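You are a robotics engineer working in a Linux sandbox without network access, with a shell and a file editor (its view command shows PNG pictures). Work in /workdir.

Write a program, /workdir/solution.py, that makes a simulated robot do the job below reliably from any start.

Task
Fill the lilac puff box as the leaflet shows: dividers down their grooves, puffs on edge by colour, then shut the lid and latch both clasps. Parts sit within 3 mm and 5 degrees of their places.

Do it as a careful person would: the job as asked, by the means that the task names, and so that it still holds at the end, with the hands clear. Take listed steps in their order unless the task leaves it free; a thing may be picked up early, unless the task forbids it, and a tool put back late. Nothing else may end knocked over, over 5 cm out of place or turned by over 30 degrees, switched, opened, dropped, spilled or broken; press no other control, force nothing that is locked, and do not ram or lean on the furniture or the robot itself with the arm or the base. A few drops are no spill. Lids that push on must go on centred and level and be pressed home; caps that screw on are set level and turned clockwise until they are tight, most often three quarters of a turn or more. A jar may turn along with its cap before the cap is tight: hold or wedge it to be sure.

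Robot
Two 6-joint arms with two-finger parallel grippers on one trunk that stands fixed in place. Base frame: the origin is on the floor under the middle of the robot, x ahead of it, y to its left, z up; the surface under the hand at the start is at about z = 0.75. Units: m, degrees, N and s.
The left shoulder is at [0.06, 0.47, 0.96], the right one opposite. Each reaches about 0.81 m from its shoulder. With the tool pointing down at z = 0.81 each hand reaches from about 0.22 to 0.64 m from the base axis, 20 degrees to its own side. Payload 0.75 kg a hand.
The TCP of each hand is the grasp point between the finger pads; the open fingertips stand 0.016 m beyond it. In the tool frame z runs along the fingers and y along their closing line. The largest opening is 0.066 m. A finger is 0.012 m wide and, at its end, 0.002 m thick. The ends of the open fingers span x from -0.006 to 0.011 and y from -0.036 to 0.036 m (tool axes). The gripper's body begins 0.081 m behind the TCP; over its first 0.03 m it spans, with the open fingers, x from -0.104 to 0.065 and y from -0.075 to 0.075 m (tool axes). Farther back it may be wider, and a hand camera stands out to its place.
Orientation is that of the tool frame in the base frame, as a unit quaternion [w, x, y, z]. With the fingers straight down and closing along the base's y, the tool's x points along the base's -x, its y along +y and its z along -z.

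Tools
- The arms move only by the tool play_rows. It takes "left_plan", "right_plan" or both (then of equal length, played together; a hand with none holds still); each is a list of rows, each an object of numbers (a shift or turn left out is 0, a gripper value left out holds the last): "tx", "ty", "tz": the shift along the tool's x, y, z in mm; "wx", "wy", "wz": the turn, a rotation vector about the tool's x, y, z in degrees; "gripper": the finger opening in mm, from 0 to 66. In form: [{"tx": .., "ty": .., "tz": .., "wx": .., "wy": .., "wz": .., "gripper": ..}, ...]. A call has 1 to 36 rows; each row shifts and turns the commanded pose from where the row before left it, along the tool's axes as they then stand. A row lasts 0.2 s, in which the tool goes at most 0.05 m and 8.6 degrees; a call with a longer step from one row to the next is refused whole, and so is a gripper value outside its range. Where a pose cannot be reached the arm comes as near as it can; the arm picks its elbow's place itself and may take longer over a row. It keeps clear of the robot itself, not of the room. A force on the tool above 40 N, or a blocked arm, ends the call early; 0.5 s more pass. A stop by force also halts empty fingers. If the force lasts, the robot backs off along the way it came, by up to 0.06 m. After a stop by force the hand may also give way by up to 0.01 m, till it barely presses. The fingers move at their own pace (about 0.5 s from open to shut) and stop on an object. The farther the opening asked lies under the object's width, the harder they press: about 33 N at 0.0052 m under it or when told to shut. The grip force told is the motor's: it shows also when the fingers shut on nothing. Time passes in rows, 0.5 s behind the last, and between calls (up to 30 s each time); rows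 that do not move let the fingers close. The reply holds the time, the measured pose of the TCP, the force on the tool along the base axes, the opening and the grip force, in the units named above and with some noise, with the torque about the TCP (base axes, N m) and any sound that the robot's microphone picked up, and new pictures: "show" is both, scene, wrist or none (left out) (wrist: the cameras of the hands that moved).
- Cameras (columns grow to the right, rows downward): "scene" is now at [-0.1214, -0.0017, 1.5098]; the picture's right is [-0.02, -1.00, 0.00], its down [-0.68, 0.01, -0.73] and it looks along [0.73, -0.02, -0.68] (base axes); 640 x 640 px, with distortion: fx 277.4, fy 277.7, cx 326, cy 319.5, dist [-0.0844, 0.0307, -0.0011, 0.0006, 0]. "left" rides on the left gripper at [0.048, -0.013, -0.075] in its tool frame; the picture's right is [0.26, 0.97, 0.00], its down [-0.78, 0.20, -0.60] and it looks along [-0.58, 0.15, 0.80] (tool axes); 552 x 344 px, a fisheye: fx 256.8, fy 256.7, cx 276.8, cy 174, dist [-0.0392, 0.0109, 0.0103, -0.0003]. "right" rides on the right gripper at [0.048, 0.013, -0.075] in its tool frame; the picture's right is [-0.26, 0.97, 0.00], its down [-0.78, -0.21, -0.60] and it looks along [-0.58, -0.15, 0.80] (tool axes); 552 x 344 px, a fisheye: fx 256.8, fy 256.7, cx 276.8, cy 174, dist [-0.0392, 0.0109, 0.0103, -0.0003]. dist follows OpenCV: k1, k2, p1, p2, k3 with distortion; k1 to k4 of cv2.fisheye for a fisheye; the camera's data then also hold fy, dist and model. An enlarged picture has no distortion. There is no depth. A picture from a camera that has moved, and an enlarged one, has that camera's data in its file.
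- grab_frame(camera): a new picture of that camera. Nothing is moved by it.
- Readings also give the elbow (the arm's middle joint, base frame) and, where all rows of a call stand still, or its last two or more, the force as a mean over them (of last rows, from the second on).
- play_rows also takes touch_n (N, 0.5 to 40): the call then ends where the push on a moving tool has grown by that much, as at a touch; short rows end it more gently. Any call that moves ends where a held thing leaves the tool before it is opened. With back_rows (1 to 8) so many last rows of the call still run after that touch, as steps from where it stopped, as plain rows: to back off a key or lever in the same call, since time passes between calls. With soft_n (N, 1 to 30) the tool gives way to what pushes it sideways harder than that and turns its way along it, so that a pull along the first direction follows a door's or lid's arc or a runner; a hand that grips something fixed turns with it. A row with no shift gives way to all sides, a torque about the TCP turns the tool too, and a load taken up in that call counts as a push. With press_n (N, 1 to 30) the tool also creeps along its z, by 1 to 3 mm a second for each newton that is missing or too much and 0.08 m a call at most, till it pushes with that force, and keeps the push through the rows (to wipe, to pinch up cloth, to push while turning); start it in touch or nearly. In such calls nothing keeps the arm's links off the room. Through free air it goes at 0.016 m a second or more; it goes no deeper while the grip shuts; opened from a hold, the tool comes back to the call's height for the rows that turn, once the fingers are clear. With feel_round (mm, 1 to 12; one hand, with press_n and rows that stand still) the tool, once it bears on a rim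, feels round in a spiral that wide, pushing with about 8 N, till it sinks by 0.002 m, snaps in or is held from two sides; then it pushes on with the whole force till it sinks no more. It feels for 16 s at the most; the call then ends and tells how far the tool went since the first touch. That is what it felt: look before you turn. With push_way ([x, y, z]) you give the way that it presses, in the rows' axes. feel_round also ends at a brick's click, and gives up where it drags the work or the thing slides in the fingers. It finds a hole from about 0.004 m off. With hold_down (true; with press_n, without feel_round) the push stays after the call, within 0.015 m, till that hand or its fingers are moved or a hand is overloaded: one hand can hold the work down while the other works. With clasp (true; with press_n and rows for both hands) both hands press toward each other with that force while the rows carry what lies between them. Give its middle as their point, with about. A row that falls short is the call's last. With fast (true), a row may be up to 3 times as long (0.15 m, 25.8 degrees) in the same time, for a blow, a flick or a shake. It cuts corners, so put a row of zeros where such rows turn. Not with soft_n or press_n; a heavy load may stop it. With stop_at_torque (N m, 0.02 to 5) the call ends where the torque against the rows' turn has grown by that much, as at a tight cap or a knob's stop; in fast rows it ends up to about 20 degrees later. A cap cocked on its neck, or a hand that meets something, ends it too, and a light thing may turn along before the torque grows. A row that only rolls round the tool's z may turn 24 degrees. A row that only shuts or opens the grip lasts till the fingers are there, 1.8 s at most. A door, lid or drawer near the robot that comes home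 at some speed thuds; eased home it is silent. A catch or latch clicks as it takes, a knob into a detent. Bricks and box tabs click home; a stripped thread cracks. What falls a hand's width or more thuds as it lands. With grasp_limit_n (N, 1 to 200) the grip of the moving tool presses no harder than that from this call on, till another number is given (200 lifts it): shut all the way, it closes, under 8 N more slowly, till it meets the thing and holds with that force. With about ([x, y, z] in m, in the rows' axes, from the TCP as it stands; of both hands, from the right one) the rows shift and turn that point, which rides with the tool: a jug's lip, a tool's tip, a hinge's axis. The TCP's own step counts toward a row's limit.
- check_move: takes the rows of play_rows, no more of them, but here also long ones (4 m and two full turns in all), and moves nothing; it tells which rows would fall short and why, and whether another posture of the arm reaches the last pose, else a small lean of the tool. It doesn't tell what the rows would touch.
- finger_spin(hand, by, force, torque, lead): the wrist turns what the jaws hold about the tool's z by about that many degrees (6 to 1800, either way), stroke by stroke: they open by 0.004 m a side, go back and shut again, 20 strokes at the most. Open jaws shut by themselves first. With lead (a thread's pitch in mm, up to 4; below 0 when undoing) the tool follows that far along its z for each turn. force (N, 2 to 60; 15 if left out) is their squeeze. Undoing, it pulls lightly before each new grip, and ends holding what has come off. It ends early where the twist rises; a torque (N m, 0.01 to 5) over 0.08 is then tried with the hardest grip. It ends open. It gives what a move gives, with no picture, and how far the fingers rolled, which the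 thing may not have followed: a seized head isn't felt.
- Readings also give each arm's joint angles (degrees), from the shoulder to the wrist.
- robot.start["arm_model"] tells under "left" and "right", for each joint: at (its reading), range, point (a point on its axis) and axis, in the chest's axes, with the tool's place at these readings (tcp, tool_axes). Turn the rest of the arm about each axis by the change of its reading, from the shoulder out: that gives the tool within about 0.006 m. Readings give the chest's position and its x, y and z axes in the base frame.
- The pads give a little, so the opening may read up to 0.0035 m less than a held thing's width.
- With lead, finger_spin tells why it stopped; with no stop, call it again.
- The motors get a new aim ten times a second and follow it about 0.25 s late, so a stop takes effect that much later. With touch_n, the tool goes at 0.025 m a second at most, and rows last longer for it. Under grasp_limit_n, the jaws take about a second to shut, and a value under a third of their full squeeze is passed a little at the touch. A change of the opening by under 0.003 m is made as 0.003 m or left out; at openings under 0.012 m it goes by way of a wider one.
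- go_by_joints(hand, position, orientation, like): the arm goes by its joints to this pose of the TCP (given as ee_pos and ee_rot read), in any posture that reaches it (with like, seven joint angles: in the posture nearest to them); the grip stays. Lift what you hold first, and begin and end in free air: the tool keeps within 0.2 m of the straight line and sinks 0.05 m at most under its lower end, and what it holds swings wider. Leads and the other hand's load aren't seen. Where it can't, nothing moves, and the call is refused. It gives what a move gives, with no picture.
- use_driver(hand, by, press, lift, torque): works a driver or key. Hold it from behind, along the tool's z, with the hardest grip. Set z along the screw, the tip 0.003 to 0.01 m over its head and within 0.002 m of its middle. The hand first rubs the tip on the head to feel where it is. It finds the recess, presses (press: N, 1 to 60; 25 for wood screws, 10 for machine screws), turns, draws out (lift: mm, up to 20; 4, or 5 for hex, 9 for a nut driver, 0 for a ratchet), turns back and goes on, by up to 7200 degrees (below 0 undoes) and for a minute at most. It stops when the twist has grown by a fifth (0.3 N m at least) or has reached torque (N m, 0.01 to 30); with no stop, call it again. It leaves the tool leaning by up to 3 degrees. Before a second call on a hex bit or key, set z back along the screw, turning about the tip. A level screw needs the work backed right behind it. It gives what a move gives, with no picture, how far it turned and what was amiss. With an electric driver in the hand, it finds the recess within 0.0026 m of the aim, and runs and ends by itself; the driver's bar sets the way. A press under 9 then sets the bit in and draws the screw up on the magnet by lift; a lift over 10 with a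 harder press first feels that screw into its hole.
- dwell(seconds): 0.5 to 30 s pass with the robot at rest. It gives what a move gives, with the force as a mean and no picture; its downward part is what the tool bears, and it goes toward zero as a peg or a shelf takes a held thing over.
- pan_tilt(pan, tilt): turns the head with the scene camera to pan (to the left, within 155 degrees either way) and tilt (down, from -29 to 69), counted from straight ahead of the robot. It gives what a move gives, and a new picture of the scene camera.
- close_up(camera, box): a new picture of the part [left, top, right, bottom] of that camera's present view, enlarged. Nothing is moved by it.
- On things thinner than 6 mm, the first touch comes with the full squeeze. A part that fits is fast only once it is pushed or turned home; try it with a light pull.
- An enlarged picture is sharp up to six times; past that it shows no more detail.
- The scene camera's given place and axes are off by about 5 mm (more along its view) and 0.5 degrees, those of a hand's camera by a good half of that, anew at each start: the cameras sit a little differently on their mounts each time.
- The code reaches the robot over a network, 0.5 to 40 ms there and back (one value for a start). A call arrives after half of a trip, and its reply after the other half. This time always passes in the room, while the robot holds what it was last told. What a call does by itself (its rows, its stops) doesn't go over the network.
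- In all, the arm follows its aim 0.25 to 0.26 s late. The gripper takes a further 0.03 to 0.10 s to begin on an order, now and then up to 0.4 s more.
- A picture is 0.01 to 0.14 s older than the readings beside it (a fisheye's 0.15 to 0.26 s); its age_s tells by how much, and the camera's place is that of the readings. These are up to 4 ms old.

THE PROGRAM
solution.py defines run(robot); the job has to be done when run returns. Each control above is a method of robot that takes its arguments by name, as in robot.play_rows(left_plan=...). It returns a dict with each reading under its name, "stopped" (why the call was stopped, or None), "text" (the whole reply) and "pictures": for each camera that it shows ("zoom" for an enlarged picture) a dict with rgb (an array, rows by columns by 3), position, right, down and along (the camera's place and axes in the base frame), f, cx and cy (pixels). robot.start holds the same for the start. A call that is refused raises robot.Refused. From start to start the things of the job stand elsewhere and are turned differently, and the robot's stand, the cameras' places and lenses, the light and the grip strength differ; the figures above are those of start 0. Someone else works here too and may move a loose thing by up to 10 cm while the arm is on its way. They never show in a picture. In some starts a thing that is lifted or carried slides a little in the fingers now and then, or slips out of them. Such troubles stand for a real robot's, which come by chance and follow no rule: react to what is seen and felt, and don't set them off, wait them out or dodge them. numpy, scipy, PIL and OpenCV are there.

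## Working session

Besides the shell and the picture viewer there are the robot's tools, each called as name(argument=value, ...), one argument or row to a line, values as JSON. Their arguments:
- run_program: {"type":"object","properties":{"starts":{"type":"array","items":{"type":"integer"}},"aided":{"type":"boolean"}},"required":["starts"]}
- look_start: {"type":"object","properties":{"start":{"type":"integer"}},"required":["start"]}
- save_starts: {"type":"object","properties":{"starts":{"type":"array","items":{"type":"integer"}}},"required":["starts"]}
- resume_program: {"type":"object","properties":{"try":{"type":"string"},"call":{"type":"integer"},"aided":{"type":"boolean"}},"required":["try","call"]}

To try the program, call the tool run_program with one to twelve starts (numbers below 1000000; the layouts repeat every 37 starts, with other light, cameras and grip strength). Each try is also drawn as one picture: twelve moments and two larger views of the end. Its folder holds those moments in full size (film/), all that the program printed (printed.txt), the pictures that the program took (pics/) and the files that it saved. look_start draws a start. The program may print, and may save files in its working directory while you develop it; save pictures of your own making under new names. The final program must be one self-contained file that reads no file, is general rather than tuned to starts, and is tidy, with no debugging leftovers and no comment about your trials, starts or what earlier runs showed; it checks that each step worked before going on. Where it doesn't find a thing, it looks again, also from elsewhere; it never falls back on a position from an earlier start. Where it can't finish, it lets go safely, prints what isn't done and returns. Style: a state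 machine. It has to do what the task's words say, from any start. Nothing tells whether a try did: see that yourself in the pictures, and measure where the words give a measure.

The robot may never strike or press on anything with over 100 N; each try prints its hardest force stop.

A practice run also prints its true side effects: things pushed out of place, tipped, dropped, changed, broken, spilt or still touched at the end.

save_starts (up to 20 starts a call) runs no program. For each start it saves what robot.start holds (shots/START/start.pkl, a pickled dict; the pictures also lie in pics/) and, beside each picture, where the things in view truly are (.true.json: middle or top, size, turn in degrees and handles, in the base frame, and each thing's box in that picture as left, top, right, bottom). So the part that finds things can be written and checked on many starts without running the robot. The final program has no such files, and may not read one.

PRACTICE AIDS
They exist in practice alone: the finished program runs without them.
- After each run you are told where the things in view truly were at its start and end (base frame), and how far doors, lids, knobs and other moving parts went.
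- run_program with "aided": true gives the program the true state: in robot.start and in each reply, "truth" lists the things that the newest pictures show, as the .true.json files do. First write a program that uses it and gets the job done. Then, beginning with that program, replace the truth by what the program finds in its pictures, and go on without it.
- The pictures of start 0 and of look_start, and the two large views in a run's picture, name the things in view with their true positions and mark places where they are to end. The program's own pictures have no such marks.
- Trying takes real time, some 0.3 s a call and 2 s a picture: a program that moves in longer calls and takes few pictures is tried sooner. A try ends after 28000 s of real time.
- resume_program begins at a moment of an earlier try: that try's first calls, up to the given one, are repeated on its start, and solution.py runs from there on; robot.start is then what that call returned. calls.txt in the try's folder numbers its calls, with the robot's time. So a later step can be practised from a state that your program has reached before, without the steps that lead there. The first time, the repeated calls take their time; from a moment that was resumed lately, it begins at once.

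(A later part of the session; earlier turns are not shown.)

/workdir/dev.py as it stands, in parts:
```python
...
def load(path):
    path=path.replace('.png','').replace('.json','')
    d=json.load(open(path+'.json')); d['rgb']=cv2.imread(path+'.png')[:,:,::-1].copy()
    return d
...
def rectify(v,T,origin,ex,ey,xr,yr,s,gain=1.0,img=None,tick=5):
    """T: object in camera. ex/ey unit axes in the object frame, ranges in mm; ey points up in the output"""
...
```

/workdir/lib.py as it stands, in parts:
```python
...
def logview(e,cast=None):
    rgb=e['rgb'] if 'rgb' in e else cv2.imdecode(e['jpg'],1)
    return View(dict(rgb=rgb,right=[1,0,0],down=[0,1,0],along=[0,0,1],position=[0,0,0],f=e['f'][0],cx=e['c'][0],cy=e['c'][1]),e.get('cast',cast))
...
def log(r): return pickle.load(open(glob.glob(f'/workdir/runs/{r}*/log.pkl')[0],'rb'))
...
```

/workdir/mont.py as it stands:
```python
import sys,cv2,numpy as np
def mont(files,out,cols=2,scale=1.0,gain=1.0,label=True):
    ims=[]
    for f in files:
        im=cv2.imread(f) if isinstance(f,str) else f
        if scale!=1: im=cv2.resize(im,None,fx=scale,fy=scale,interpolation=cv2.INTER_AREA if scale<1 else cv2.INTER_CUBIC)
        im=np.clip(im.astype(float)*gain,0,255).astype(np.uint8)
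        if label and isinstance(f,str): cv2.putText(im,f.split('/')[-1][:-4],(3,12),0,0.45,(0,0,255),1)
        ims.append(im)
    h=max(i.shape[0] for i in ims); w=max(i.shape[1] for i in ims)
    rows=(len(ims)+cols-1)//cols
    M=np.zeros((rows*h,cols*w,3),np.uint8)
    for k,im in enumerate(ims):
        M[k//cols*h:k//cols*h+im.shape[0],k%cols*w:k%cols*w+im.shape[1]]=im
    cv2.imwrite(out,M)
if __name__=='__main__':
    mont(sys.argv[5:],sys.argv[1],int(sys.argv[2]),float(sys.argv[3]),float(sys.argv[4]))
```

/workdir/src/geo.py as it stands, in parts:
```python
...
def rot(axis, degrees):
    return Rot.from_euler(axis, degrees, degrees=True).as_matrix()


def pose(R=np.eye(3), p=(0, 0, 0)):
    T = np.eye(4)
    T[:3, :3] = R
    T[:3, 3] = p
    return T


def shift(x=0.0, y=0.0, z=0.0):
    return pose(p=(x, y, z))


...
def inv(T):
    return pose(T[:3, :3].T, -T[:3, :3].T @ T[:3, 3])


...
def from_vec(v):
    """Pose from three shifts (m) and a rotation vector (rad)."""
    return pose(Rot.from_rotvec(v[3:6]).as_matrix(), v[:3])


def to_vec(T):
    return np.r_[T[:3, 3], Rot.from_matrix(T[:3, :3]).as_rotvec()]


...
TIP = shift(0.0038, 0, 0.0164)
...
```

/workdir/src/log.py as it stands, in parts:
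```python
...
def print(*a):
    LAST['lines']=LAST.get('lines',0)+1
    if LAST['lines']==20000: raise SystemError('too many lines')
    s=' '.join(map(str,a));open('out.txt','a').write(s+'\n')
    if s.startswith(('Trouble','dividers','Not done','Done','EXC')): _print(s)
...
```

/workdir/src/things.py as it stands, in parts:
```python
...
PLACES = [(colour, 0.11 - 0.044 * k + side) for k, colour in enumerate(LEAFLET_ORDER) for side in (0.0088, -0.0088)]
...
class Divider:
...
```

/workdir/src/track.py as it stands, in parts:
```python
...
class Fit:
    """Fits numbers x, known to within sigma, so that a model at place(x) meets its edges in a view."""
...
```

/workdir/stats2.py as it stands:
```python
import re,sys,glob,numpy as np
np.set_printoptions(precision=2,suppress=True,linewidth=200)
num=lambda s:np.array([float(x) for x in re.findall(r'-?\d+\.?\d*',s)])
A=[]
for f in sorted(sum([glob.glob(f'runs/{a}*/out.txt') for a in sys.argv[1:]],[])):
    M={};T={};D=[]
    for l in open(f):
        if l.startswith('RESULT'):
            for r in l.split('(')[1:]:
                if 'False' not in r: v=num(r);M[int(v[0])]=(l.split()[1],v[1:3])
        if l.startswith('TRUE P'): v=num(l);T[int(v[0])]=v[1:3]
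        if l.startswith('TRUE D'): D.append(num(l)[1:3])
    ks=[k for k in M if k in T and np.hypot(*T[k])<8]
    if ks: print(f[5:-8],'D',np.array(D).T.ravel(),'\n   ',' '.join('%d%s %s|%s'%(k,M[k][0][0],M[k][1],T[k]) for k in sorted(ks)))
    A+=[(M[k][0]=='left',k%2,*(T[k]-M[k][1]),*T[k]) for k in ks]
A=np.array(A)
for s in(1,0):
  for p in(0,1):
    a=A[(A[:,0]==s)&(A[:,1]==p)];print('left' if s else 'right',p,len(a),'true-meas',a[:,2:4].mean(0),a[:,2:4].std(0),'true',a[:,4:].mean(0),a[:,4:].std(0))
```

View /workdir/v/a.png

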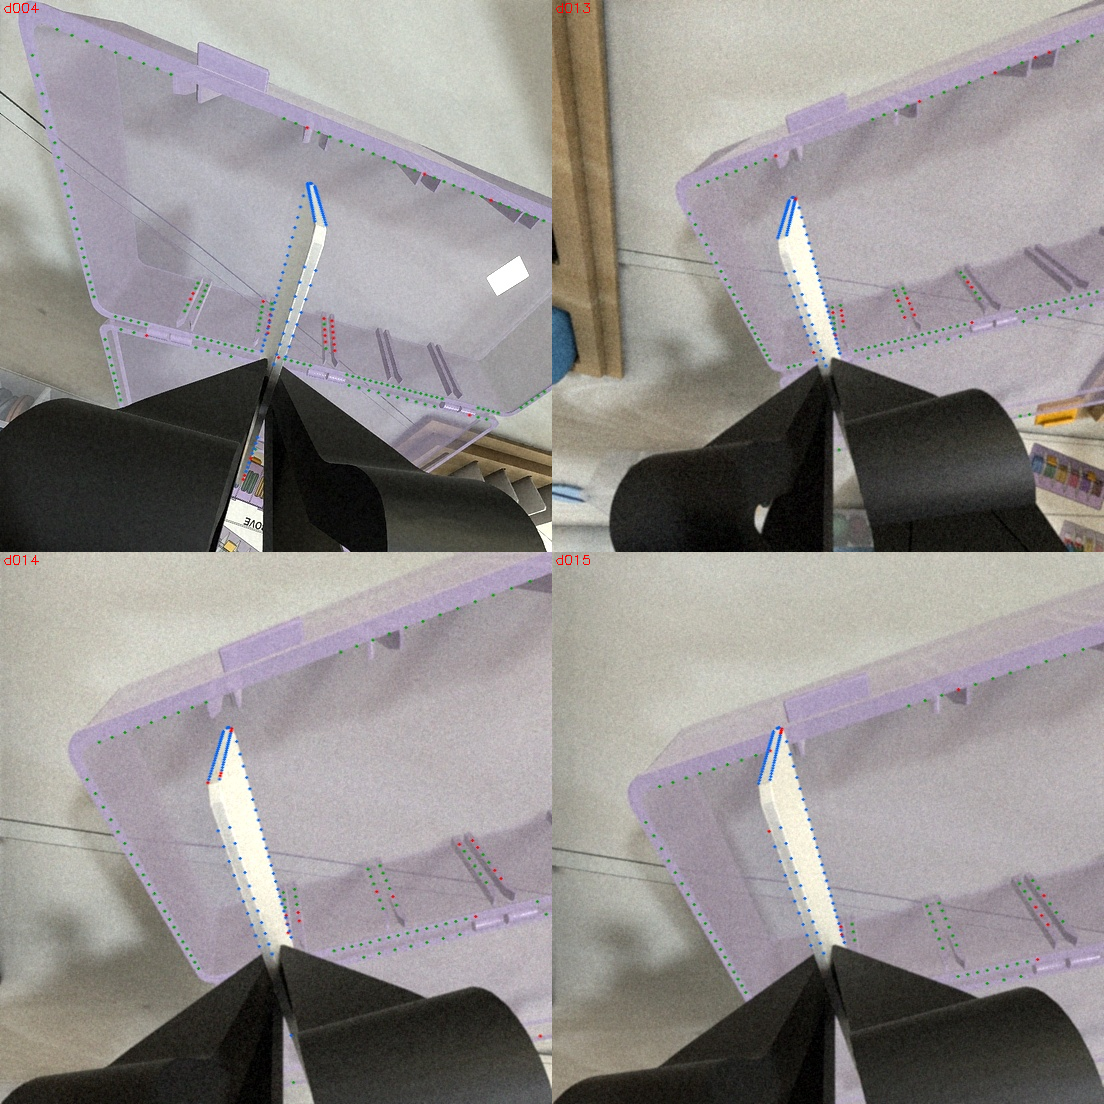

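```bash
cd /workdir && cat > t28.py <<'E'
from lib import *
import sys
D=Divider()
def form(x,G):  # x in divider axes about grip point G
    return G@from_vec(x)@inv(G)@np.diag([1,1+x[6],1,1])
def centre(h):
    # force into the plane of the pads
    p=h[:3,3]*[1,0,1];a=np.degrees(np.arctan2(h[0,2],h[2,2]))
    return pose(rot('y',a),p)
first=np.r_[0.002,0.0005,0.00002,np.radians([0.7,0.7,0.5]),0.15]
later=np.r_[0.002,0.00002,0.002,np.radians([0.02,2,0.02]),0.1]
for r in sys.argv[1:]:
    L=log(r);print(r)
    for i,e in enumerate(L):
        if e['part']!='divider': continue
        new=L[i-1]['part'] is None or L[i-1]['arm']!=e['arm']
        if new: h0=centre(e['held0']);h=None;G=pose(p=(inv(h0)@TIP@shift(z=-0.007))[:3,3]*[1,0,1]);line='%3d %s t%2.0f'%(i,e['arm'][0],180-abs(np.degrees(to_vec(h0)[4])))
        if 'held' not in e: continue
        v=logview(e)
        if h is None:
            f=Fit(v,D.edges,lambda x:inv(e['mount'])@h0@form(x,G),first,np.ceil(0.04*v.f[0]))
            x=f.x.copy();x[6]=0;h=h0@form(x,G);print(line,'first s %.2f'%f.share,(f.x[:3]*1000).round(1),np.degrees(f.x[3:6]).round(1),f.x[6].round(2))
        else:
            o=''
            for sg in (later,np.r_[0.002,0.0002,0.00002,np.radians([0.3,2,0.3]),0.1]):
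                f=Fit(v,D.edges,lambda x:inv(e['mount'])@h@form(x,G),sg,np.ceil(0.04*v.f[0]))
                o+='   | s %.2f x %5.1f z %5.1f p %5.1f y %4.1f th %5.2f'%(f.share,f.x[0]*1000,f.x[2]*1000,np.degrees(f.x[4]),f.x[1]*1000,f.x[6])
            print('       %3d z %3.0f'%(i,1000*(inv(e['poses']['box'])@e['tool']@TIP)[2,3]),o)
E
python t28.py 027_start18 027_start9 027_start27 027_start13 027_start1/ 2>&1 | cut -c1-170 | awk 'NR<200' | grep -v "^$" | head -130
```

```text
027_start18
  3 l t10 first s 0.94 [1.2 0.1 0. ] [ 0.  -0.2 -0.4] -0.07
         5 z 103    | s 0.94 x  -0.0 z   0.2 p   0.0 y -0.0 th -0.07   | s 0.95 x  -0.0 z   0.0 p   0.0 y  0.0 th -0.07
         6 z  85    | s 0.90 x  -0.2 z   0.5 p   0.2 y -0.0 th -0.08   | s 0.89 x  -0.1 z   0.0 p   0.4 y  0.1 th -0.08
         7 z  49    | s 0.58 x   0.1 z  -0.5 p   0.6 y -0.0 th -0.03   | s 0.64 x  -0.2 z   0.0 p   0.4 y  0.1 th -0.05
 13 r t10 first s 0.97 [-0.1  0.3 -0. ] [ 0.2 -0.   0.4] -0.12
        14 z 111    | s 0.97 x   0.0 z  -0.2 p  -0.0 y  0.0 th -0.13   | s 0.93 x  -0.1 z  -0.0 p   0.1 y  0.0 th -0.14
        15 z  97    | s 0.87 x  -0.3 z   0.4 p   0.7 y -0.0 th -0.19   | s 0.90 x  -0.2 z  -0.0 p   0.5 y -0.1 th -0.16
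        16 z  77    | s 0.34 x   3.8 z  -0.2 p  -0.8 y  0.0 th  0.02   | s 0.36 x   5.2 z  -0.0 p   0.7 y  0.2 th -0.11
        17 z 121    | s 0.41 x  -1.5 z   0.8 p   3.7 y -0.0 th  0.01   | s 0.50 x  -0.2 z  -0.0 p   3.2 y  0.1 th  0.07
        18 z 106    | s 0.40 x  -1.8 z   0.5 p   4.4 y -0.0 th -0.00   | s 0.51 x  -0.3 z  -0.0 p   2.6 y  0.1 th -0.01
        19 z  97    | s 0.26 x  -2.4 z   2.3 p   2.2 y  0.0 th  0.13   | s 0.41 x   0.3 z  -0.0 p   3.3 y  0.2 th -0.14
        20 z 127    | s 0.40 x  -1.9 z   1.2 p   3.0 y -0.0 th  0.04   | s 0.51 x  -0.6 z  -0.0 p   2.4 y  0.1 th  0.06
        21 z 110    | s 0.41 x  -1.5 z   1.8 p   1.3 y -0.0 th  0.06   | s 0.60 x  -1.4 z  -0.0 p   6.8 y  0.2 th -0.09
        22 z  97    | s 0.31 x  -3.1 z   2.6 p   4.5 y -0.0 th  0.04   | s 0.39 x   0.2 z  -0.0 p   4.8 y  0.1 th  0.02
        23 z 128    | s 0.37 x  -1.9 z   2.1 p   1.7 y  0.0 th  0.09   | s 0.54 x  -0.3 z  -0.0 p   3.9 y  0.0 th  0.08
        24 z 109    | s 0.34 x  -1.6 z   1.7 p   4.6 y  0.0 th  0.09   | s 0.39 x  -0.0 z  -0.0 p   4.2 y  0.1 th  0.07
        25 z  96    | s 0.41 x  -3.2 z  -0.0 p  -0.2 y  0.0 th  0.08   | s 0.40 x   2.1 z  -0.0 p  -1.5 y  0.2 th  0.09
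        26 z 125    | s 0.37 x  -1.9 z   4.6 p   2.1 y -0.0 th  0.13   | s 0.46 x  -0.4 z   0.0 p   4.4 y -0.1 th  0.05
        27 z 109    | s 0.32 x  -2.9 z   1.9 p   3.2 y  0.0 th  0.18   | s 0.31 x  -0.9 z   0.0 p   2.0 y -0.2 th  0.11
        28 z  97    | s 0.42 x  -3.3 z  -2.2 p  -1.0 y  0.0 th  0.09   | s 0.36 x  -1.9 z   0.0 p   4.5 y -0.1 th  0.10
027_start9
  3 l t15 first s 0.96 [ 1.3 -0.   0. ] [ 0.3 -0.4 -0.5] -0.05
         5 z 104    | s 0.92 x  -0.0 z   0.1 p   0.1 y  0.0 th -0.05   | s 0.91 x   0.0 z   0.0 p   0.1 y  0.0 th -0.05
         6 z  87    | s 0.87 x  -0.0 z   0.1 p   0.1 y -0.0 th -0.05   | s 0.88 x  -0.3 z   0.0 p   0.5 y  0.1 th -0.07
         7 z  49    | s 0.68 x  -0.1 z   0.5 p  -0.6 y  0.0 th -0.02   | s 0.69 x  -0.0 z   0.0 p  -0.6 y  0.2 th -0.00
 13 r t20 first s 0.93 [ 0.1  0.6 -0. ] [-0.2 -1.4  0.8] -0.13
        14 z 107    | s 0.92 x   0.0 z  -0.2 p   0.0 y -0.0 th -0.14   | s 0.91 x  -0.0 z  -0.0 p  -0.0 y  0.1 th -0.15
        15 z  95    | s 0.88 x  -0.0 z  -0.2 p   2.3 y  0.0 th -0.16   | s 0.97 x  -0.5 z   0.0 p   2.8 y -0.1 th -0.18
        16 z 127    | s 0.95 x   0.0 z   0.1 p   1.6 y -0.0 th -0.13   | s 0.95 x   0.1 z  -0.0 p   1.6 y  0.0 th -0.13
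        17 z 108    | s 0.92 x   0.1 z  -0.1 p   1.9 y -0.0 th -0.14   | s 0.90 x   0.1 z  -0.0 p   1.9 y  0.1 th -0.14
        18 z  96    | s 0.96 x  -0.4 z   0.1 p   3.9 y -0.0 th -0.18   | s 0.89 x   0.2 z  -0.0 p   3.2 y  0.0 th -0.15
        19 z  76    | s 0.30 x  -0.5 z   3.3 p   1.5 y -0.0 th -0.00   | s 0.33 x  -1.1 z   0.0 p  -3.7 y -0.2 th  0.04
        20 z 122    | s 0.34 x  -1.2 z   1.4 p  -1.9 y -0.0 th -0.02   | s 0.36 x  -1.1 z   0.0 p  -2.3 y -0.2 th  0.05
        21 z 107    | s 0.26 x  -2.7 z  -0.7 p  -0.5 y  0.0 th  0.04   | s 0.33 x  -3.3 z   0.0 p   1.1 y -0.1 th -0.07
        22 z  93    | s 0.38 x  -3.1 z  -0.0 p  -4.3 y -0.0 th  0.02   | s 0.34 x  -2.5 z   0.0 p  -3.3 y -0.1 th  0.07
        23 z 129    | s 0.34 x  -0.7 z  -0.7 p  -1.5 y -0.0 th  0.03   | s 0.36 x  -0.7 z   0.0 p  -1.4 y -0.1 th -0.06
        24 z 111    | s 0.33 x  -2.3 z  -0.6 p   0.9 y -0.0 th -0.04   | s 0.35 x  -2.3 z  -0.0 p   1.2 y  0.1 th  0.01
        25 z  93    | s 0.30 x  -1.2 z   1.8 p  -0.3 y -0.0 th  0.09   | s 0.30 x  -0.7 z   0.0 p  -0.3 y -0.2 th  0.01
        26 z  72    | s 0.33 x  -0.2 z  -0.7 p   0.3 y  0.0 th -0.03   | s 0.41 x  -0.1 z  -0.0 p   0.7 y  0.0 th -0.13
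        27 z 127    | s 0.35 x   1.9 z   0.6 p  -0.5 y -0.0 th -0.08   | s 0.30 x   1.3 z  -0.0 p  -2.1 y  0.1 th -0.13
        28 z 110    | s 0.34 x  -0.0 z   0.4 p  -2.1 y -0.0 th -0.01   | s 0.36 x  -0.3 z   0.0 p  -1.0 y  0.0 th -0.05
        29 z  90    | s 0.39 x   1.2 z  -1.3 p   1.5 y  0.0 th -0.08   | s 0.45 x   0.5 z  -0.0 p   0.8 y  0.1 th -0.03
        30 z  61    | s 0.38 x   1.2 z  -0.2 p  -3.5 y  0.0 th -0.04   | s 0.37 x  -0.4 z  -0.0 p   2.6 y  0.1 th  0.18
027_start27
  3 l t20 first s 0.95 [1.  0.2 0. ] [ 0.2 -0.5 -0.4] -0.05
         5 z 105    | s 0.88 x  -0.0 z   0.3 p   0.0 y -0.0 th -0.06   | s 0.89 x   0.0 z   0.0 p   0.0 y  0.1 th -0.05
         6 z  85    | s 0.89 x  -0.4 z   0.1 p   0.4 y -0.0 th -0.05   | s 0.88 x  -1.3 z   0.0 p   1.6 y  0.0 th -0.11
         7 z  49    | s 0.67 x   0.1 z   0.1 p  -0.5 y -0.0 th -0.02   | s 0.68 x   0.1 z   0.0 p  -0.5 y  0.1 th -0.02
 13 r t40 first s 0.86 [-0.5 -0.3 -0. ] [0.7 0.8 0.3] -0.12
        14 z 103    | s 0.81 x   0.1 z   0.0 p   0.5 y -0.0 th -0.10   | s 0.80 x   0.2 z  -0.0 p   0.9 y -0.1 th -0.12
        15 z  84    | s 0.84 x   0.2 z  -1.2 p  -0.1 y -0.0 th -0.14   | s 0.89 x  -0.5 z  -0.0 p   0.5 y -0.0 th -0.14
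        16 z  46    | s 0.64 x  -0.3 z   0.5 p   0.2 y  0.0 th -0.02   | s 0.62 x   0.1 z   0.0 p   0.5 y -0.0 th -0.01
 21 l t15 first s 0.98 [1.  0.4 0. ] [ 0.  -0.6 -0.2] -0.03
        24 z 101    | s 0.91 x  -0.0 z   0.1 p   0.1 y  0.0 th -0.04   | s 0.91 x   0.1 z   0.0 p   0.0 y  0.0 th -0.03
        25 z  85    | s 0.90 x  -0.2 z   0.2 p   0.3 y -0.0 th -0.03   | s 0.91 x  -0.3 z   0.0 p   0.7 y  0.0 th -0.05
        26 z  45    | s 0.71 x   0.1 z  -0.1 p  -0.1 y -0.0 th  0.00   | s 0.72 x   0.0 z   0.0 p  -0.0 y  0.0 th -0.00
 33 r t35 first s 0.93 [ 2.  -0.3  0. ] [ 0.6 -0.   0.4] -0.13
        34 z 104    | s 0.86 x   0.2 z  -0.0 p   0.7 y -0.0 th -0.14   | s 0.82 x   0.3 z  -0.0 p   1.0 y -0.1 th -0.14
        35 z  92    | s 0.86 x   0.2 z   0.1 p   1.0 y -0.0 th -0.15   | s 0.85 x   0.4 z  -0.0 p   1.3 y -0.1 th -0.15
        36 z 125    | s 0.93 x  -0.0 z  -0.0 p   0.1 y -0.0 th -0.14   | s 0.93 x   0.0 z   0.0 p   0.3 y -0.0 th -0.14
        37 z 109    | s 0.89 x   0.2 z  -0.2 p   0.6 y -0.0 th -0.15   | s 0.87 x   0.2 z  -0.0 p   0.8 y -0.1 th -0.15
        38 z  93    | s 0.83 x   0.2 z  -0.1 p   0.8 y -0.0 th -0.15   | s 0.84 x   0.3 z  -0.0 p   1.2 y -0.1 th -0.14
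        39 z  81    | s 0.42 x   0.7 z   1.3 p  -0.4 y  0.0 th  0.04   | s 0.34 x   1.9 z  -0.0 p   1.8 y -0.1 th -0.05
        40 z 127    | s 0.70 x   0.4 z   0.3 p  12.7 y -0.0 th  0.02   | s 0.70 x   0.3 z  -0.0 p  10.6 y  0.3 th  0.08
        41 z 111    | s 0.61 x   0.4 z   0.3 p  12.8 y -0.0 th  0.04   | s 0.62 x   0.3 z  -0.0 p  10.3 y  0.4 th  0.12
        42 z  93    | s 0.39 x   1.0 z   0.7 p   0.6 y  0.0 th  0.06   | s 0.87 x  -1.8 z  -0.0 p  13.0 y  0.6 th -0.05
        43 z  75    | s 0.35 x  -3.4 z   1.8 p  -0.5 y -0.0 th -0.13   | s 0.30 x  -1.6 z   0.0 p   2.3 y -0.4 th -0.01
        44 z 131    | s 0.39 x  -4.5 z  -0.9 p   4.2 y  0.0 th  0.07   | s 0.41 x  -3.1 z   0.0 p   0.5 y -0.1 th  0.06
        45 z 116    | s 0.40 x  -5.3 z  -0.1 p   1.9 y  0.0 th  0.07   | s 0.36 x  -1.5 z   0.0 p   0.8 y -0.1 th  0.15
        46 z  96    | s 0.35 x  -4.9 z   0.9 p   0.1 y -0.0 th  0.06   | s 0.35 x  -2.2 z  -0.0 p   1.9 y -0.2 th -0.03
        47 z  76    | s 0.35 x   0.0 z   2.4 p  -1.4 y  0.0 th  0.05   | s 0.35 x  -0.8 z   0.0 p   1.5 y -0.2 th  0.06
        48 z 132    | s 0.38 x   1.3 z   1.3 p  -3.4 y -0.0 th  0.12   | s 0.44 x  -1.0 z  -0.0 p   0.8 y  0.3 th  0.13
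        49 z 114    | s 0.29 x  -1.2 z  -1.4 p   0.8 y -0.0 th  0.03   | s 0.39 x   2.3 z   0.0 p  -0.2 y  0.1 th  0.18
        50 z  96    | s 0.39 x  -0.2 z   0.3 p   1.9 y -0.0 th  0.02   | s 0.37 x  -0.6 z   0.0 p  -0.1 y  0.0 th  0.03
        51 z  80    | s 0.46 x   1.1 z  -2.4 p   0.3 y  0.0 th -0.02   | s 0.44 x   0.0 z   0.0 p   1.3 y  0.1 th -0.06
027_start13
  3 l t10 first s 1.00 [0.6 0.1 0. ] [ 0.  -0.1 -0.2] -0.02
         5 z 104    | s 1.00 x   0.0 z   0.1 p   0.0 y  0.0 th -0.04   | s 0.99 x   0.0 z   0.0 p   0.0 y  0.0 th -0.03
         6 z  84    | s 0.85 x  -0.0 z   0.2 p   0.4 y  0.0 th -0.06   | s 0.89 x  -0.0 z   0.0 p   0.3 y  0.1 th -0.04
         7 z  48    | s 0.58 x   0.1 z  -1.1 p   1.4 y  0.0 th -0.04   | s 0.60 x  -0.2 z   0.0 p   1.1 y  0.1 th -0.01
 12 l t10 first s 1.00 [0.4 0.1 0. ] [ 0.  -0.1 -0.3] -0.04
        13 z 104    | s 0.98 x  -0.0 z   0.3 p   0.0 y  0.0 th -0.06   | s 0.99 x   0.0 z   0.0 p  -0.0 y  0.0 th -0.04
        14 z  85    | s 0.84 x  -0.1 z   0.2 p   0.5 y  0.0 th -0.08   | s 0.88 x  -0.1 z   0.0 p   0.4 y  0.1 th -0.06
        15 z  48    | s 0.51 x   0.1 z  -1.1 p   1.3 y  0.0 th -0.04   | s 0.60 x  -0.3 z   0.0 p   0.9 y  0.1 th -0.01
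        16 z 120    | s 0.96 x   0.0 z  -0.0 p  -0.0 y  0.0 th -0.02   | s 0.95 x  -0.0 z   0.0 p  -0.0 y  0.1 th -0.02
        17 z 101    | s 0.96 x  -0.3 z  -5.8 p   1.2 y -0.0 th -0.05   | s 0.96 x  -1.3 z  -0.0 p   1.0 y -0.8 th -0.13
        18 z  88    | s 0.85 x  -0.4 z  -5.5 p   1.5 y  0.0 th -0.08   | s 0.90 x  -1.2 z  -0.0 p   1.0 y -0.8 th -0.12
        19 z  52    | s 0.46 x  -0.1 z  -6.6 p   1.4 y  0.0 th -0.04   | s 0.57 x  -1.3 z  -0.0 p   0.6 y -0.7 th -0.07
 24 l t10 first s 1.00 [0.9 0.2 0. ] [ 0.  -0.4 -0.4] -0.03
        25 z 105    | s 0.94 x  -0.0 z   0.1 p   0.0 y -0.0 th -0.05   | s 1.00 x  -0.0 z   0.0 p  -0.0 y  0.1 th -0.04
        26 z  85    | s 0.88 x  -0.0 z   0.0 p   0.3 y  0.0 th -0.05   | s 0.91 x  -0.1 z   0.0 p   0.3 y  0.1 th -0.04
        27 z  49    | s 0.54 x  -0.0 z  -1.1 p   1.7 y  0.0 th -0.02   | s 0.67 x  -0.3 z   0.0 p   1.3 y  0.1 th  0.00
 32 l t10 first s 1.00 [0.4 0.1 0. ] [-0.  -0.2 -0.4] -0.02
        33 z 106    | s 0.96 x  -0.0 z   0.2 p  -0.0 y  0.0 th -0.05   | s 0.97 x  -0.0 z   0.0 p  -0.1 y  0.1 th -0.03
        34 z  86    | s 0.80 x   0.1 z  -0.4 p   0.7 y  0.0 th -0.08   | s 0.89 x  -0.1 z   0.0 p   0.6 y  0.1 th -0.05
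        35 z  48    | s 0.57 x  -0.1 z  -0.1 p   0.8 y  0.0 th -0.05   | s 0.57 x  -0.2 z   0.0 p   0.7 y  0.2 th  0.00
        36 z 119    | s 1.00 x   0.0 z   0.1 p   0.0 y  0.0 th -0.02   | s 1.00 x   0.0 z   0.0 p  -0.0 y  0.0 th -0.01
        37 z 102    | s 0.97 x  -0.0 z   0.1 p   0.1 y  0.0 th -0.05   | s 0.97 x  -0.0 z   0.0 p  -0.0 y  0.1 th -0.03
        38 z  84    | s 0.78 x   0.0 z  -0.3 p   0.6 y  0.0 th -0.06   | s 0.86 x  -0.1 z   0.0 p   0.4 y  0.1 th -0.04
        39 z  48    | s 0.55 x  -0.1 z  -0.8 p   1.6 y  0.0 th -0.06   | s 0.59 x  -0.3 z   0.0 p   1.4 y  0.1 th -0.01
        40 z 115    | s 0.98 x   0.0 z  -0.2 p   0.1 y  0.0 th -0.01   | s 0.95 x  -0.0 z   0.0 p   0.0 y  0.0 th -0.01
        41 z  97    | s 0.95 x   0.0 z  -0.1 p   0.1 y  0.0 th -0.03   | s 0.95 x  -0.0 z   0.0 p   0.0 y  0.1 th -0.02
        42 z  79    | s 0.44 x  -0.5 z  -1.7 p  -0.8 y  0.0 th -0.06   | s 0.53 x  -1.0 z  -0.0 p  -0.5 y  0.0 th -0.03
        43 z  43    | s 0.79 x  -0.5 z   0.5 p  -5.5 y  0.0 th -0.02   | s 0.82 x  -0.5 z   0.0 p  -5.5 y  0.2 th  0.04
 48 l t10 first s 0.99 [0.  0.1 0. ] [ 0.1 -0.3 -0.4] -0.05
        49 z 105    | s 0.91 x  -0.0 z   0.1 p   0.1 y -0.0 th -0.06   | s 0.92 x  -0.0 z   0.0 p   0.0 y  0.1 th -0.05
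        50 z  85    | s 0.84 x  -0.0 z   0.1 p   0.1 y  0.0 th -0.04   | s 0.83 x  -0.1 z   0.0 p   0.1 y  0.1 th -0.03
        51 z  46    | s 0.55 x  -0.3 z  -0.7 p   2.0 y  0.0 th -0.03   | s 0.59 x  -0.4 z   0.0 p   1.0 y  0.1 th -0.01
Traceback (most recent call last):
  File "/workdir/t28.py", line 13, in <module>
    L=log(r);print(r)
  File "/workdir/lib.py", line 11, in log
    def log(r): return pickle.load(open(glob.glob(f'/workdir/runs/{r}*/log.pkl')[0],'rb'))
                                        ~~~~~~~~~~~~~~~~~~~~~~~~~~~~~~~~~~~~~~~~^^^
IndexError: list index out of range
```

```bash
cd /workdir && python stats2.py 026 027_start0 027_start1 027_start3 027_start5 027_start26 2>&1 | cut -c1-420; grep -n "held NO" runs/027_start{0,1,3,5,13,26}/out.txt runs/026*/out.txt | grep -v " 0.[0-9] *\] \[.*zzz" | cut -c1-190 | awk '{print}' | head -60
```

```text
026_start2 D [-0.2  0.1  0.2  0.4 -0.4  0.2 -0.9  0.  -0.1  0.7] 
    0l [0.2 0.4]|[1.5 0.6] 1l [-1.5  1.1]|[-0.3  1.1] 4l [-0.4  1.6]|[-0.1  0.3] 5l [ 0.6 -0.3]|[ 1.2 -0.1] 6l [-0.8  1.6]|[-0.8  0.1] 7l [-0.4  0.6]|[0.4 0.7] 8r [-0.2  1.2]|[0.4 0.1] 9r [-0.2  0.3]|[ 0.7 -0.4]
026_start6 D [-0.   0.   0.  -0.   0.  -0.8 -0.9  0.   0.9  0.8] 
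    0l [-0.1  0.6]|[-0.2  0.5] 1l [-0.8 -0.2]|[0. 0.] 2r [-0.5  0.9]|[-0.3  1.4] 3r [-0.1 -0.2]|[ 0.1 -0.1] 4r [0.6 0.4]|[0.9 0.3] 5r [-0.9  1.4]|[-0.   1.8] 6r [-0.5  0.9]|[0.8 1.2] 7r [0.5 1. ]|[2.1 0.9] 8r [0.4 2. ]|[0.9 1.1] 9r [-0.1  0.5]|[ 1.2 -0.3]
027_start0 D [-0.4  0.9 -0.8  0.5 -0.2 -0.4 -0.5  0.1  0.   0.8] 
    0l [ 0.8 -1.3]|[ 1.6 -0.9] 1l [0.2 1.3]|[1.2 0.6] 2l [ 1.1 -1.5]|[ 2.  -1.1] 3l [ 1.8 -0.4]|[ 3.6 -0.4] 4l [ 0.8 -1.5]|[ 2.3 -1.2] 5l [-0.1  0.3]|[0.9 0.2] 6r [-1.   0.6]|[0.5 0.4] 7r [-0.4  1.5]|[1. 2.] 8r [ 0.3 -0.8]|[ 0.9 -0.8] 9r [-0.9 -0.7]|[-0.4 -0.4]
027_start1 D [-0.2  0.3 -0.2  0.3 -0.2 -0.6  0.4 -0.6  0.4  0.3] 
    0l [ 0.2 -0.8]|[ 1.8 -1.3] 1l [0.9 0.1]|[2.3 0.3] 2l [ 2.  -0.3]|[ 3.2 -0.2] 3l [ 0.5 -1.2]|[ 1.9 -0.7] 4l [-0.2  0.4]|[0.7 0.6] 5l [ 0.4 -1.4]|[ 1.4 -1.7] 6l [ 0.5 -0.3]|[ 1.3 -0.4] 7l [ 0.3 -0.2]|[ 0.9 -0.8] 8r [ 1.1 -0.7]|[ 1.8 -0.4] 9r [1.  0.3]|[1.4 0.2]
027_start13 D [-0.3 -0.   1.  -0.7  0.1 -1.1 -0.1 -0.2  1.3  0.1] 
    0l [ 0.2 -0.2]|[ 1.2 -0.5] 1l [-0.6  1.5]|[-0.1  1. ] 2r [-0.4 -1.1]|[ 1.2 -0.5] 3r [-0.5 -0.8]|[ 1.6 -0.3] 4r [ 0.  -0.5]|[ 1.2 -0.4] 5r [ 0.4 -0.1]|[1.9 0.7] 6r [-0.1  1.3]|[0.5 0.8] 7r [ 0.7 -1. ]|[ 1.5 -1.2] 8r [ 1.9 -0.6]|[ 2.3 -0.5] 9r [1.9 1.2]|[2.9 0.6]
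027_start26 D [ 0.1  0.3 -0.5 -0.1  0.3 -0.4 -0.6 -0.5  0.3  1.2] 
    0r [-0.4 -0.5]|[ 0.9 -0.6] 1r [-0.6  0.7]|[1.3 0.5]
027_start3 D [-0.2  0.1  0.4 -0.3  0.  -0.5 -0.2  0.1  0.2  0.5] 
    0l [ 0.6 -0.2]|[ 0. -0.] 1l [0.7 0. ]|[-0.3  0.8] 2l [ 1.1 -1.4]|[ 0.6 -0.6] 3l [ 1.9 -0.2]|[2.2 0.8] 4l [ 1.8 -0.8]|[ 2.1 -1. ] 5l [ 1.2 -0. ]|[ 1.8 -0.2] 6r [-0.4  0.2]|[ 0.2 -0.3] 7r [-0.7 -0.6]|[ 0.2 -0.4] 8r [-0.3 -0.1]|[0.5 0. ] 9r [0.8 0.6]|[1.4 0.2]
027_start5 D [ 0.5 -0.6 -0.2  0.1  0.2 -0.1 -1.  -0.2  0.7  0.5] 
    0l [0.4 0.5]|[1.6 0.7] 1l [-0.4 -1.1]|[ 0.3 -0.9] 2l [ 0.5 -1. ]|[ 1.5 -0.4] 3l [-0.3  0.8]|[0.8 0.9] 4l [0.2 1.3]|[1.1 1.6]
left 0 18 true-meas [ 0.69 -0.02] [0.63 0.58] true [ 1.19 -0.18] [0.98 0.77]
left 1 17 true-meas [0.81 0.05] [0.58 0.44] true [1.07 0.09] [1.03 0.77]
right 0 15 true-meas [ 0.81 -0.09] [0.43 0.47] true [0.85 0.12] [0.61 0.69]
right 1 15 true-meas [ 1.07 -0.02] [0.53 0.46] true [1.13 0.25] [0.85 0.83]
runs/027_start0/out.txt:20:  7    held NO s 0.54 n 49 by [0. 0. 0.] [0. 0. 0.] at [  1.7 -89.   35.7] [ 0.1  0.1 -0.4]
runs/027_start0/out.txt:38:  15    held NO s 0.58 n 49 by [0. 0. 0.] [0. 0. 0.] at [  1.4 -44.6  35.9] [ 0.2  0.1 -0.1]
runs/027_start0/out.txt:56:  23    held NO s 0.56 n 47 by [0. 0. 0.] [0. 0. 0.] at [ 1.1 -0.5 34.5] [ 0.1  0.  -0.3]
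runs/027_start0/out.txt:74:  31    held NO s 0.50 n 43 by [0. 0. 0.] [0. 0. 0.] at [ 0.4 43.8 38. ] [ 0.5 -0.1  0.6]
runs/027_start0/out.txt:92:  39    held NO s 0.56 n 48 by [0. 0. 0.] [0. 0. 0.] at [ 0.5 86.9 36.3] [-0.   0.2  0.6]
runs/027_start1/out.txt:39:  16    held NO s 0.50 n 57 by [0. 0. 0.] [0. 0. 0.] at [  1.1 -88.4  33.8] [-0.6  0.  -0.1]
runs/027_start1/out.txt:99:  41    held NO s 0.59 n 52 by [0. 0. 0.] [0. 0. 0.] at [ 0.5 -0.3 37.8] [0.4 0.  0.1]
runs/027_start1/out.txt:117:  49    held NO s 0.59 n 48 by [0. 0. 0.] [0. 0. 0.] at [ 0.5 43.3 35.5] [0.6 0.1 0.5]
runs/027_start1/out.txt:217:  93    held NO s 0.43 n 32 by [0. 0. 0.] [0. 0. 0.] at [ -0.9  61.4 102.9] [ 0.3 -0.   0.3]
runs/027_start1/out.txt:221:  94    held NO s 0.55 n 41 by [0. 0. 0.] [0. 0. 0.] at [ 1.2 57.8 61.7] [-0.2 -0.1  0. ]
runs/027_start1/out.txt:223:  95    held NO s 0.56 n 42 by [0. 0. 0.] [0. 0. 0.] at [-0.7 58.2 38.7] [0.5 0.1 0.1]
runs/027_start1/out.txt:264:  113    held NO s 0.51 n 39 by [0. 0. 0.] [0. 0. 0.] at [  2.2  16.  102.1] [0.7 0.1 0.2]
runs/027_start1/out.txt:268:  114    held NO s 0.58 n 44 by [0. 0. 0.] [0. 0. 0.] at [-2.2 12.1 61.2] [-0.4  0.8 -0. ]
runs/027_start1/out.txt:323:  136    held NO s 0.55 n 41 by [0. 0. 0.] [0. 0. 0.] at [ -2.7 -28.1 102.3] [ 0.3 -0.4 -0. ]
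runs/027_start1/out.txt:329:  138    held NO s 0.59 n 44 by [0. 0. 0.] [0. 0. 0.] at [ -1.8 -30.8  38.5] [0.7 0.3 0.3]
runs/027_start5/out.txt:20:  7    held NO s 0.56 n 57 by [0. 0. 0.] [0. 0. 0.] at [  2.4 -88.5  36. ] [ 0.3  0.1 -0.1]
runs/027_start5/out.txt:91:  36    held NO s 0.58 n 56 by [0. 0. 0.] [0. 0. 0.] at [ 0.3 -0.3 36.2] [ 0.2  0.4 -0.2]
runs/027_start13/out.txt:49:  19    held NO s 0.59 n 54 by [0. 0. 0.] [0. 0. 0.] at [  0.9 -45.9  37.3] [ 0.   0.1 -0.1]
runs/027_start13/out.txt:100:  40    held NO s 0.51 n 40 by [0. 0. 0.] [0. 0. 0.] at [ -0.7  43.5 113.9] [ 0.4 -4.5  0.3]
runs/027_start13/out.txt:125:  51    held NO s 0.54 n 45 by [0. 0. 0.] [0. 0. 0.] at [ 0.6 87.2 36.3] [-0.1  0.2  0.4]
runs/027_start26/out.txt:39:  16    held NO s 0.56 n 53 by [0. 0. 0.] [0. 0. 0.] at [  1.8 -89.2  35. ] [-0.3  0.4  0.2]
runs/027_start26/out.txt:86:  36    held NO s 0.58 n 51 by [0. 0. 0.] [0. 0. 0.] at [ 0.8 44.  38.4] [ 0.4 -0.1  0.2]
runs/027_start26/out.txt:151:  64    held NO s 0.57 n 50 by [0. 0. 0.] [0. 0. 0.] at [ 0.8 87.5 35.5] [0.  0.2 0.3]
runs/026_start2/out.txt:20:  7    held NO s 0.59 n 54 by [0. 0. 0.] [0. 0. 0.] at [  1.7 -88.7  36.2] [ 0.   0.3 -0.2]
runs/026_start2/out.txt:63:  24    held NO s 0.55 n 48 by [0. 0. 0.] [0. 0. 0.] at [ 0.4 -0.7 38.9] [ 0.5 -0.   0. ]
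runs/026_start2/out.txt:258:  94    held NO s 0.49 n 37 by [0. 0. 0.] [0. 0. 0.] at [ -0.6  59.3 105.7] [1.3 0.2 0. ]
runs/026_start2/out.txt:263:  95    held NO s 0.51 n 38 by [0. 0. 0.] [0. 0. 0.] at [ 4.5 51.  70.8] [-0.5 -1.2 -0.3]
runs/026_start2/out.txt:265:  96    held NO s 0.49 n 37 by [0. 0. 0.] [0. 0. 0.] at [13.6 51.6 56.3] [-1.4 -2.6  0. ]
runs/026_start2/out.txt:274:  97    held NO s 0.55 n 41 by [0. 0. 0.] [0. 0. 0.] at [ -1.1  58.  102.3] [-0.8 -0.1 -0.3]
runs/026_start2/out.txt:279:  98    held NO s 0.48 n 36 by [0. 0. 0.] [0. 0. 0.] at [-0.2 57.7 62.4] [-0.  -0.3  0.2]
runs/026_start2/out.txt:281:  99    held NO s 0.51 n 38 by [0. 0. 0.] [0. 0. 0.] at [ 5.5 49.5 47. ] [-0.7 -0.6 -0.3]
runs/026_start2/out.txt:283:  100    held NO s 0.39 n 29 by [0. 0. 0.] [0. 0. 0.] at [13.  51.9 53.5] [-1.4 -1.9  0.2]
runs/026_start2/out.txt:285:  101    held NO s 0.46 n 34 by [0. 0. 0.] [0. 0. 0.] at [ 8.7 58.3 41. ] [-0.4 -1.   0.5]
runs/026_start2/out.txt:393:  145    held NO s 0.59 n 45 by [0. 0. 0.] [0. 0. 0.] at [ -1.  -30.7 101.7] [ 0.6 -0.5  0.1]
runs/026_start6/out.txt:72:  29    held NO s 0.54 n 49 by [0. 0. 0.] [0. 0. 0.] at [ -0.3 -43.7  36.7] [-0.1 -0.1 -0.2]
```

```bash
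cd /workdir && python - <<'E'
import json
t=json.load(open('shots/0/pics/000_scene.true.json'))
print(t.keys())
for x in t['things']:
    if 'cushion' in x['name'] and 'brown' not in x['name']: continue
    print(x)
E
ls start0 start0/pics runs/027_start3 | head -40; cat runs/027_start3/printed.txt | head -20
```

```text
dict_keys(['time_s', 'things'])
{'name': 'lilac puff box', 'centre': [0.388, 0.049, 0.779], 'size': [0.268, 0.105, 0.059], 'yaw': -95.0, 'tilt': 0, 'foot_top_z': [0.75, 0.809], 'box': [260, 357, 349, 400]}
{'name': 'divider', 'centre': [0.305, 0.407, 0.785], 'size': [0.002, 0.093, 0.054], 'yaw': -95.0, 'tilt': 0, 'foot_top_z': [0.758, 0.812], 'box': [174, 384, 194, 419]}
{'name': 'divider', 'centre': [0.302, 0.369, 0.785], 'size': [0.002, 0.093, 0.054], 'yaw': -95.0, 'tilt': 0, 'foot_top_z': [0.758, 0.812], 'box': [187, 385, 205, 420]}
{'name': 'divider', 'centre': [0.299, 0.331, 0.785], 'size': [0.002, 0.093, 0.054], 'yaw': -95.0, 'tilt': 0, 'foot_top_z': [0.758, 0.812], 'box': [200, 386, 217, 421]}
{'name': 'divider', 'centre': [0.295, 0.293, 0.785], 'size': [0.002, 0.093, 0.054], 'yaw': -95.0, 'tilt': 0, 'foot_top_z': [0.758, 0.812], 'box': [214, 387, 228, 422]}
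{'name': 'divider', 'centre': [0.292, 0.255, 0.785], 'size': [0.002, 0.093, 0.054], 'yaw': -95.0, 'tilt': 0, 'foot_top_z': [0.758, 0.812], 'box': [227, 388, 240, 423]}
{'name': 'brown cushion puff', 'centre': [0.38, -0.189, 0.785], 'size': [0.054, 0.054, 0.016], 'yaw': 18.0, 'tilt': 90, 'foot_top_z': [0.756, 0.814], 'box': [375, 370, 387, 387]}
{'name': 'brown cushion puff', 'centre': [0.504, -0.313, 0.785], 'size': [0.054, 0.054, 0.016], 'yaw': 18.0, 'tilt': 90, 'foot_top_z': [0.756, 0.814], 'box': [404, 340, 416, 356]}
runs/027_start3:
calls.txt
d000.jpg
d001.jpg
d002.jpg
d003.jpg
d004.jpg
d005.jpg
d006.jpg
d007.jpg
d008.jpg
d009.jpg
d010.jpg
d011.jpg
d012.jpg
d013.jpg
d014.jpg
d015.jpg
d016.jpg
d017.jpg
d018.jpg
d019.jpg
d020.jpg
d021.jpg
d022.jpg
d023.jpg
d024.jpg
d025.jpg
d026.jpg
d027.jpg
d028.jpg
d029.jpg
d030.jpg
d031.jpg
d032.jpg
d033.jpg
d034.jpg
d035.jpg
d036.jpg
d037.jpg
Trouble: the box is not where it was
dividers {0, 1, 2, 3, 4} puffs 12 lid 0 latched {0, 1}
Done score: n 15 worst P4 2.3 P3 2.3 P5 1.8 yaw 1
```

```bash
cd /workdir && cat > t29.py <<'E'
from lib import *
import sys
ims=[]
for r,n in (('027_start1',3),('027_start3',5),('027_start13',6)):
    L=pickle.load(open(f'runs/{r}/log.pkl','rb'))
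    es=[e for e in L if e['state']=='check_puffs' and 'T' in e]
    e=es[n];v=logview(e)
    ims.append(rectify(v,e['T'],(0,PLACES[n][1]*1000,58),(0,-1,0),(1,0,0),(-40,40),(-62,62),6,gain=1.6))
cv2.imwrite('v/a.png',np.hstack(ims))
E
python t29.py
```

```text
(no output)
```

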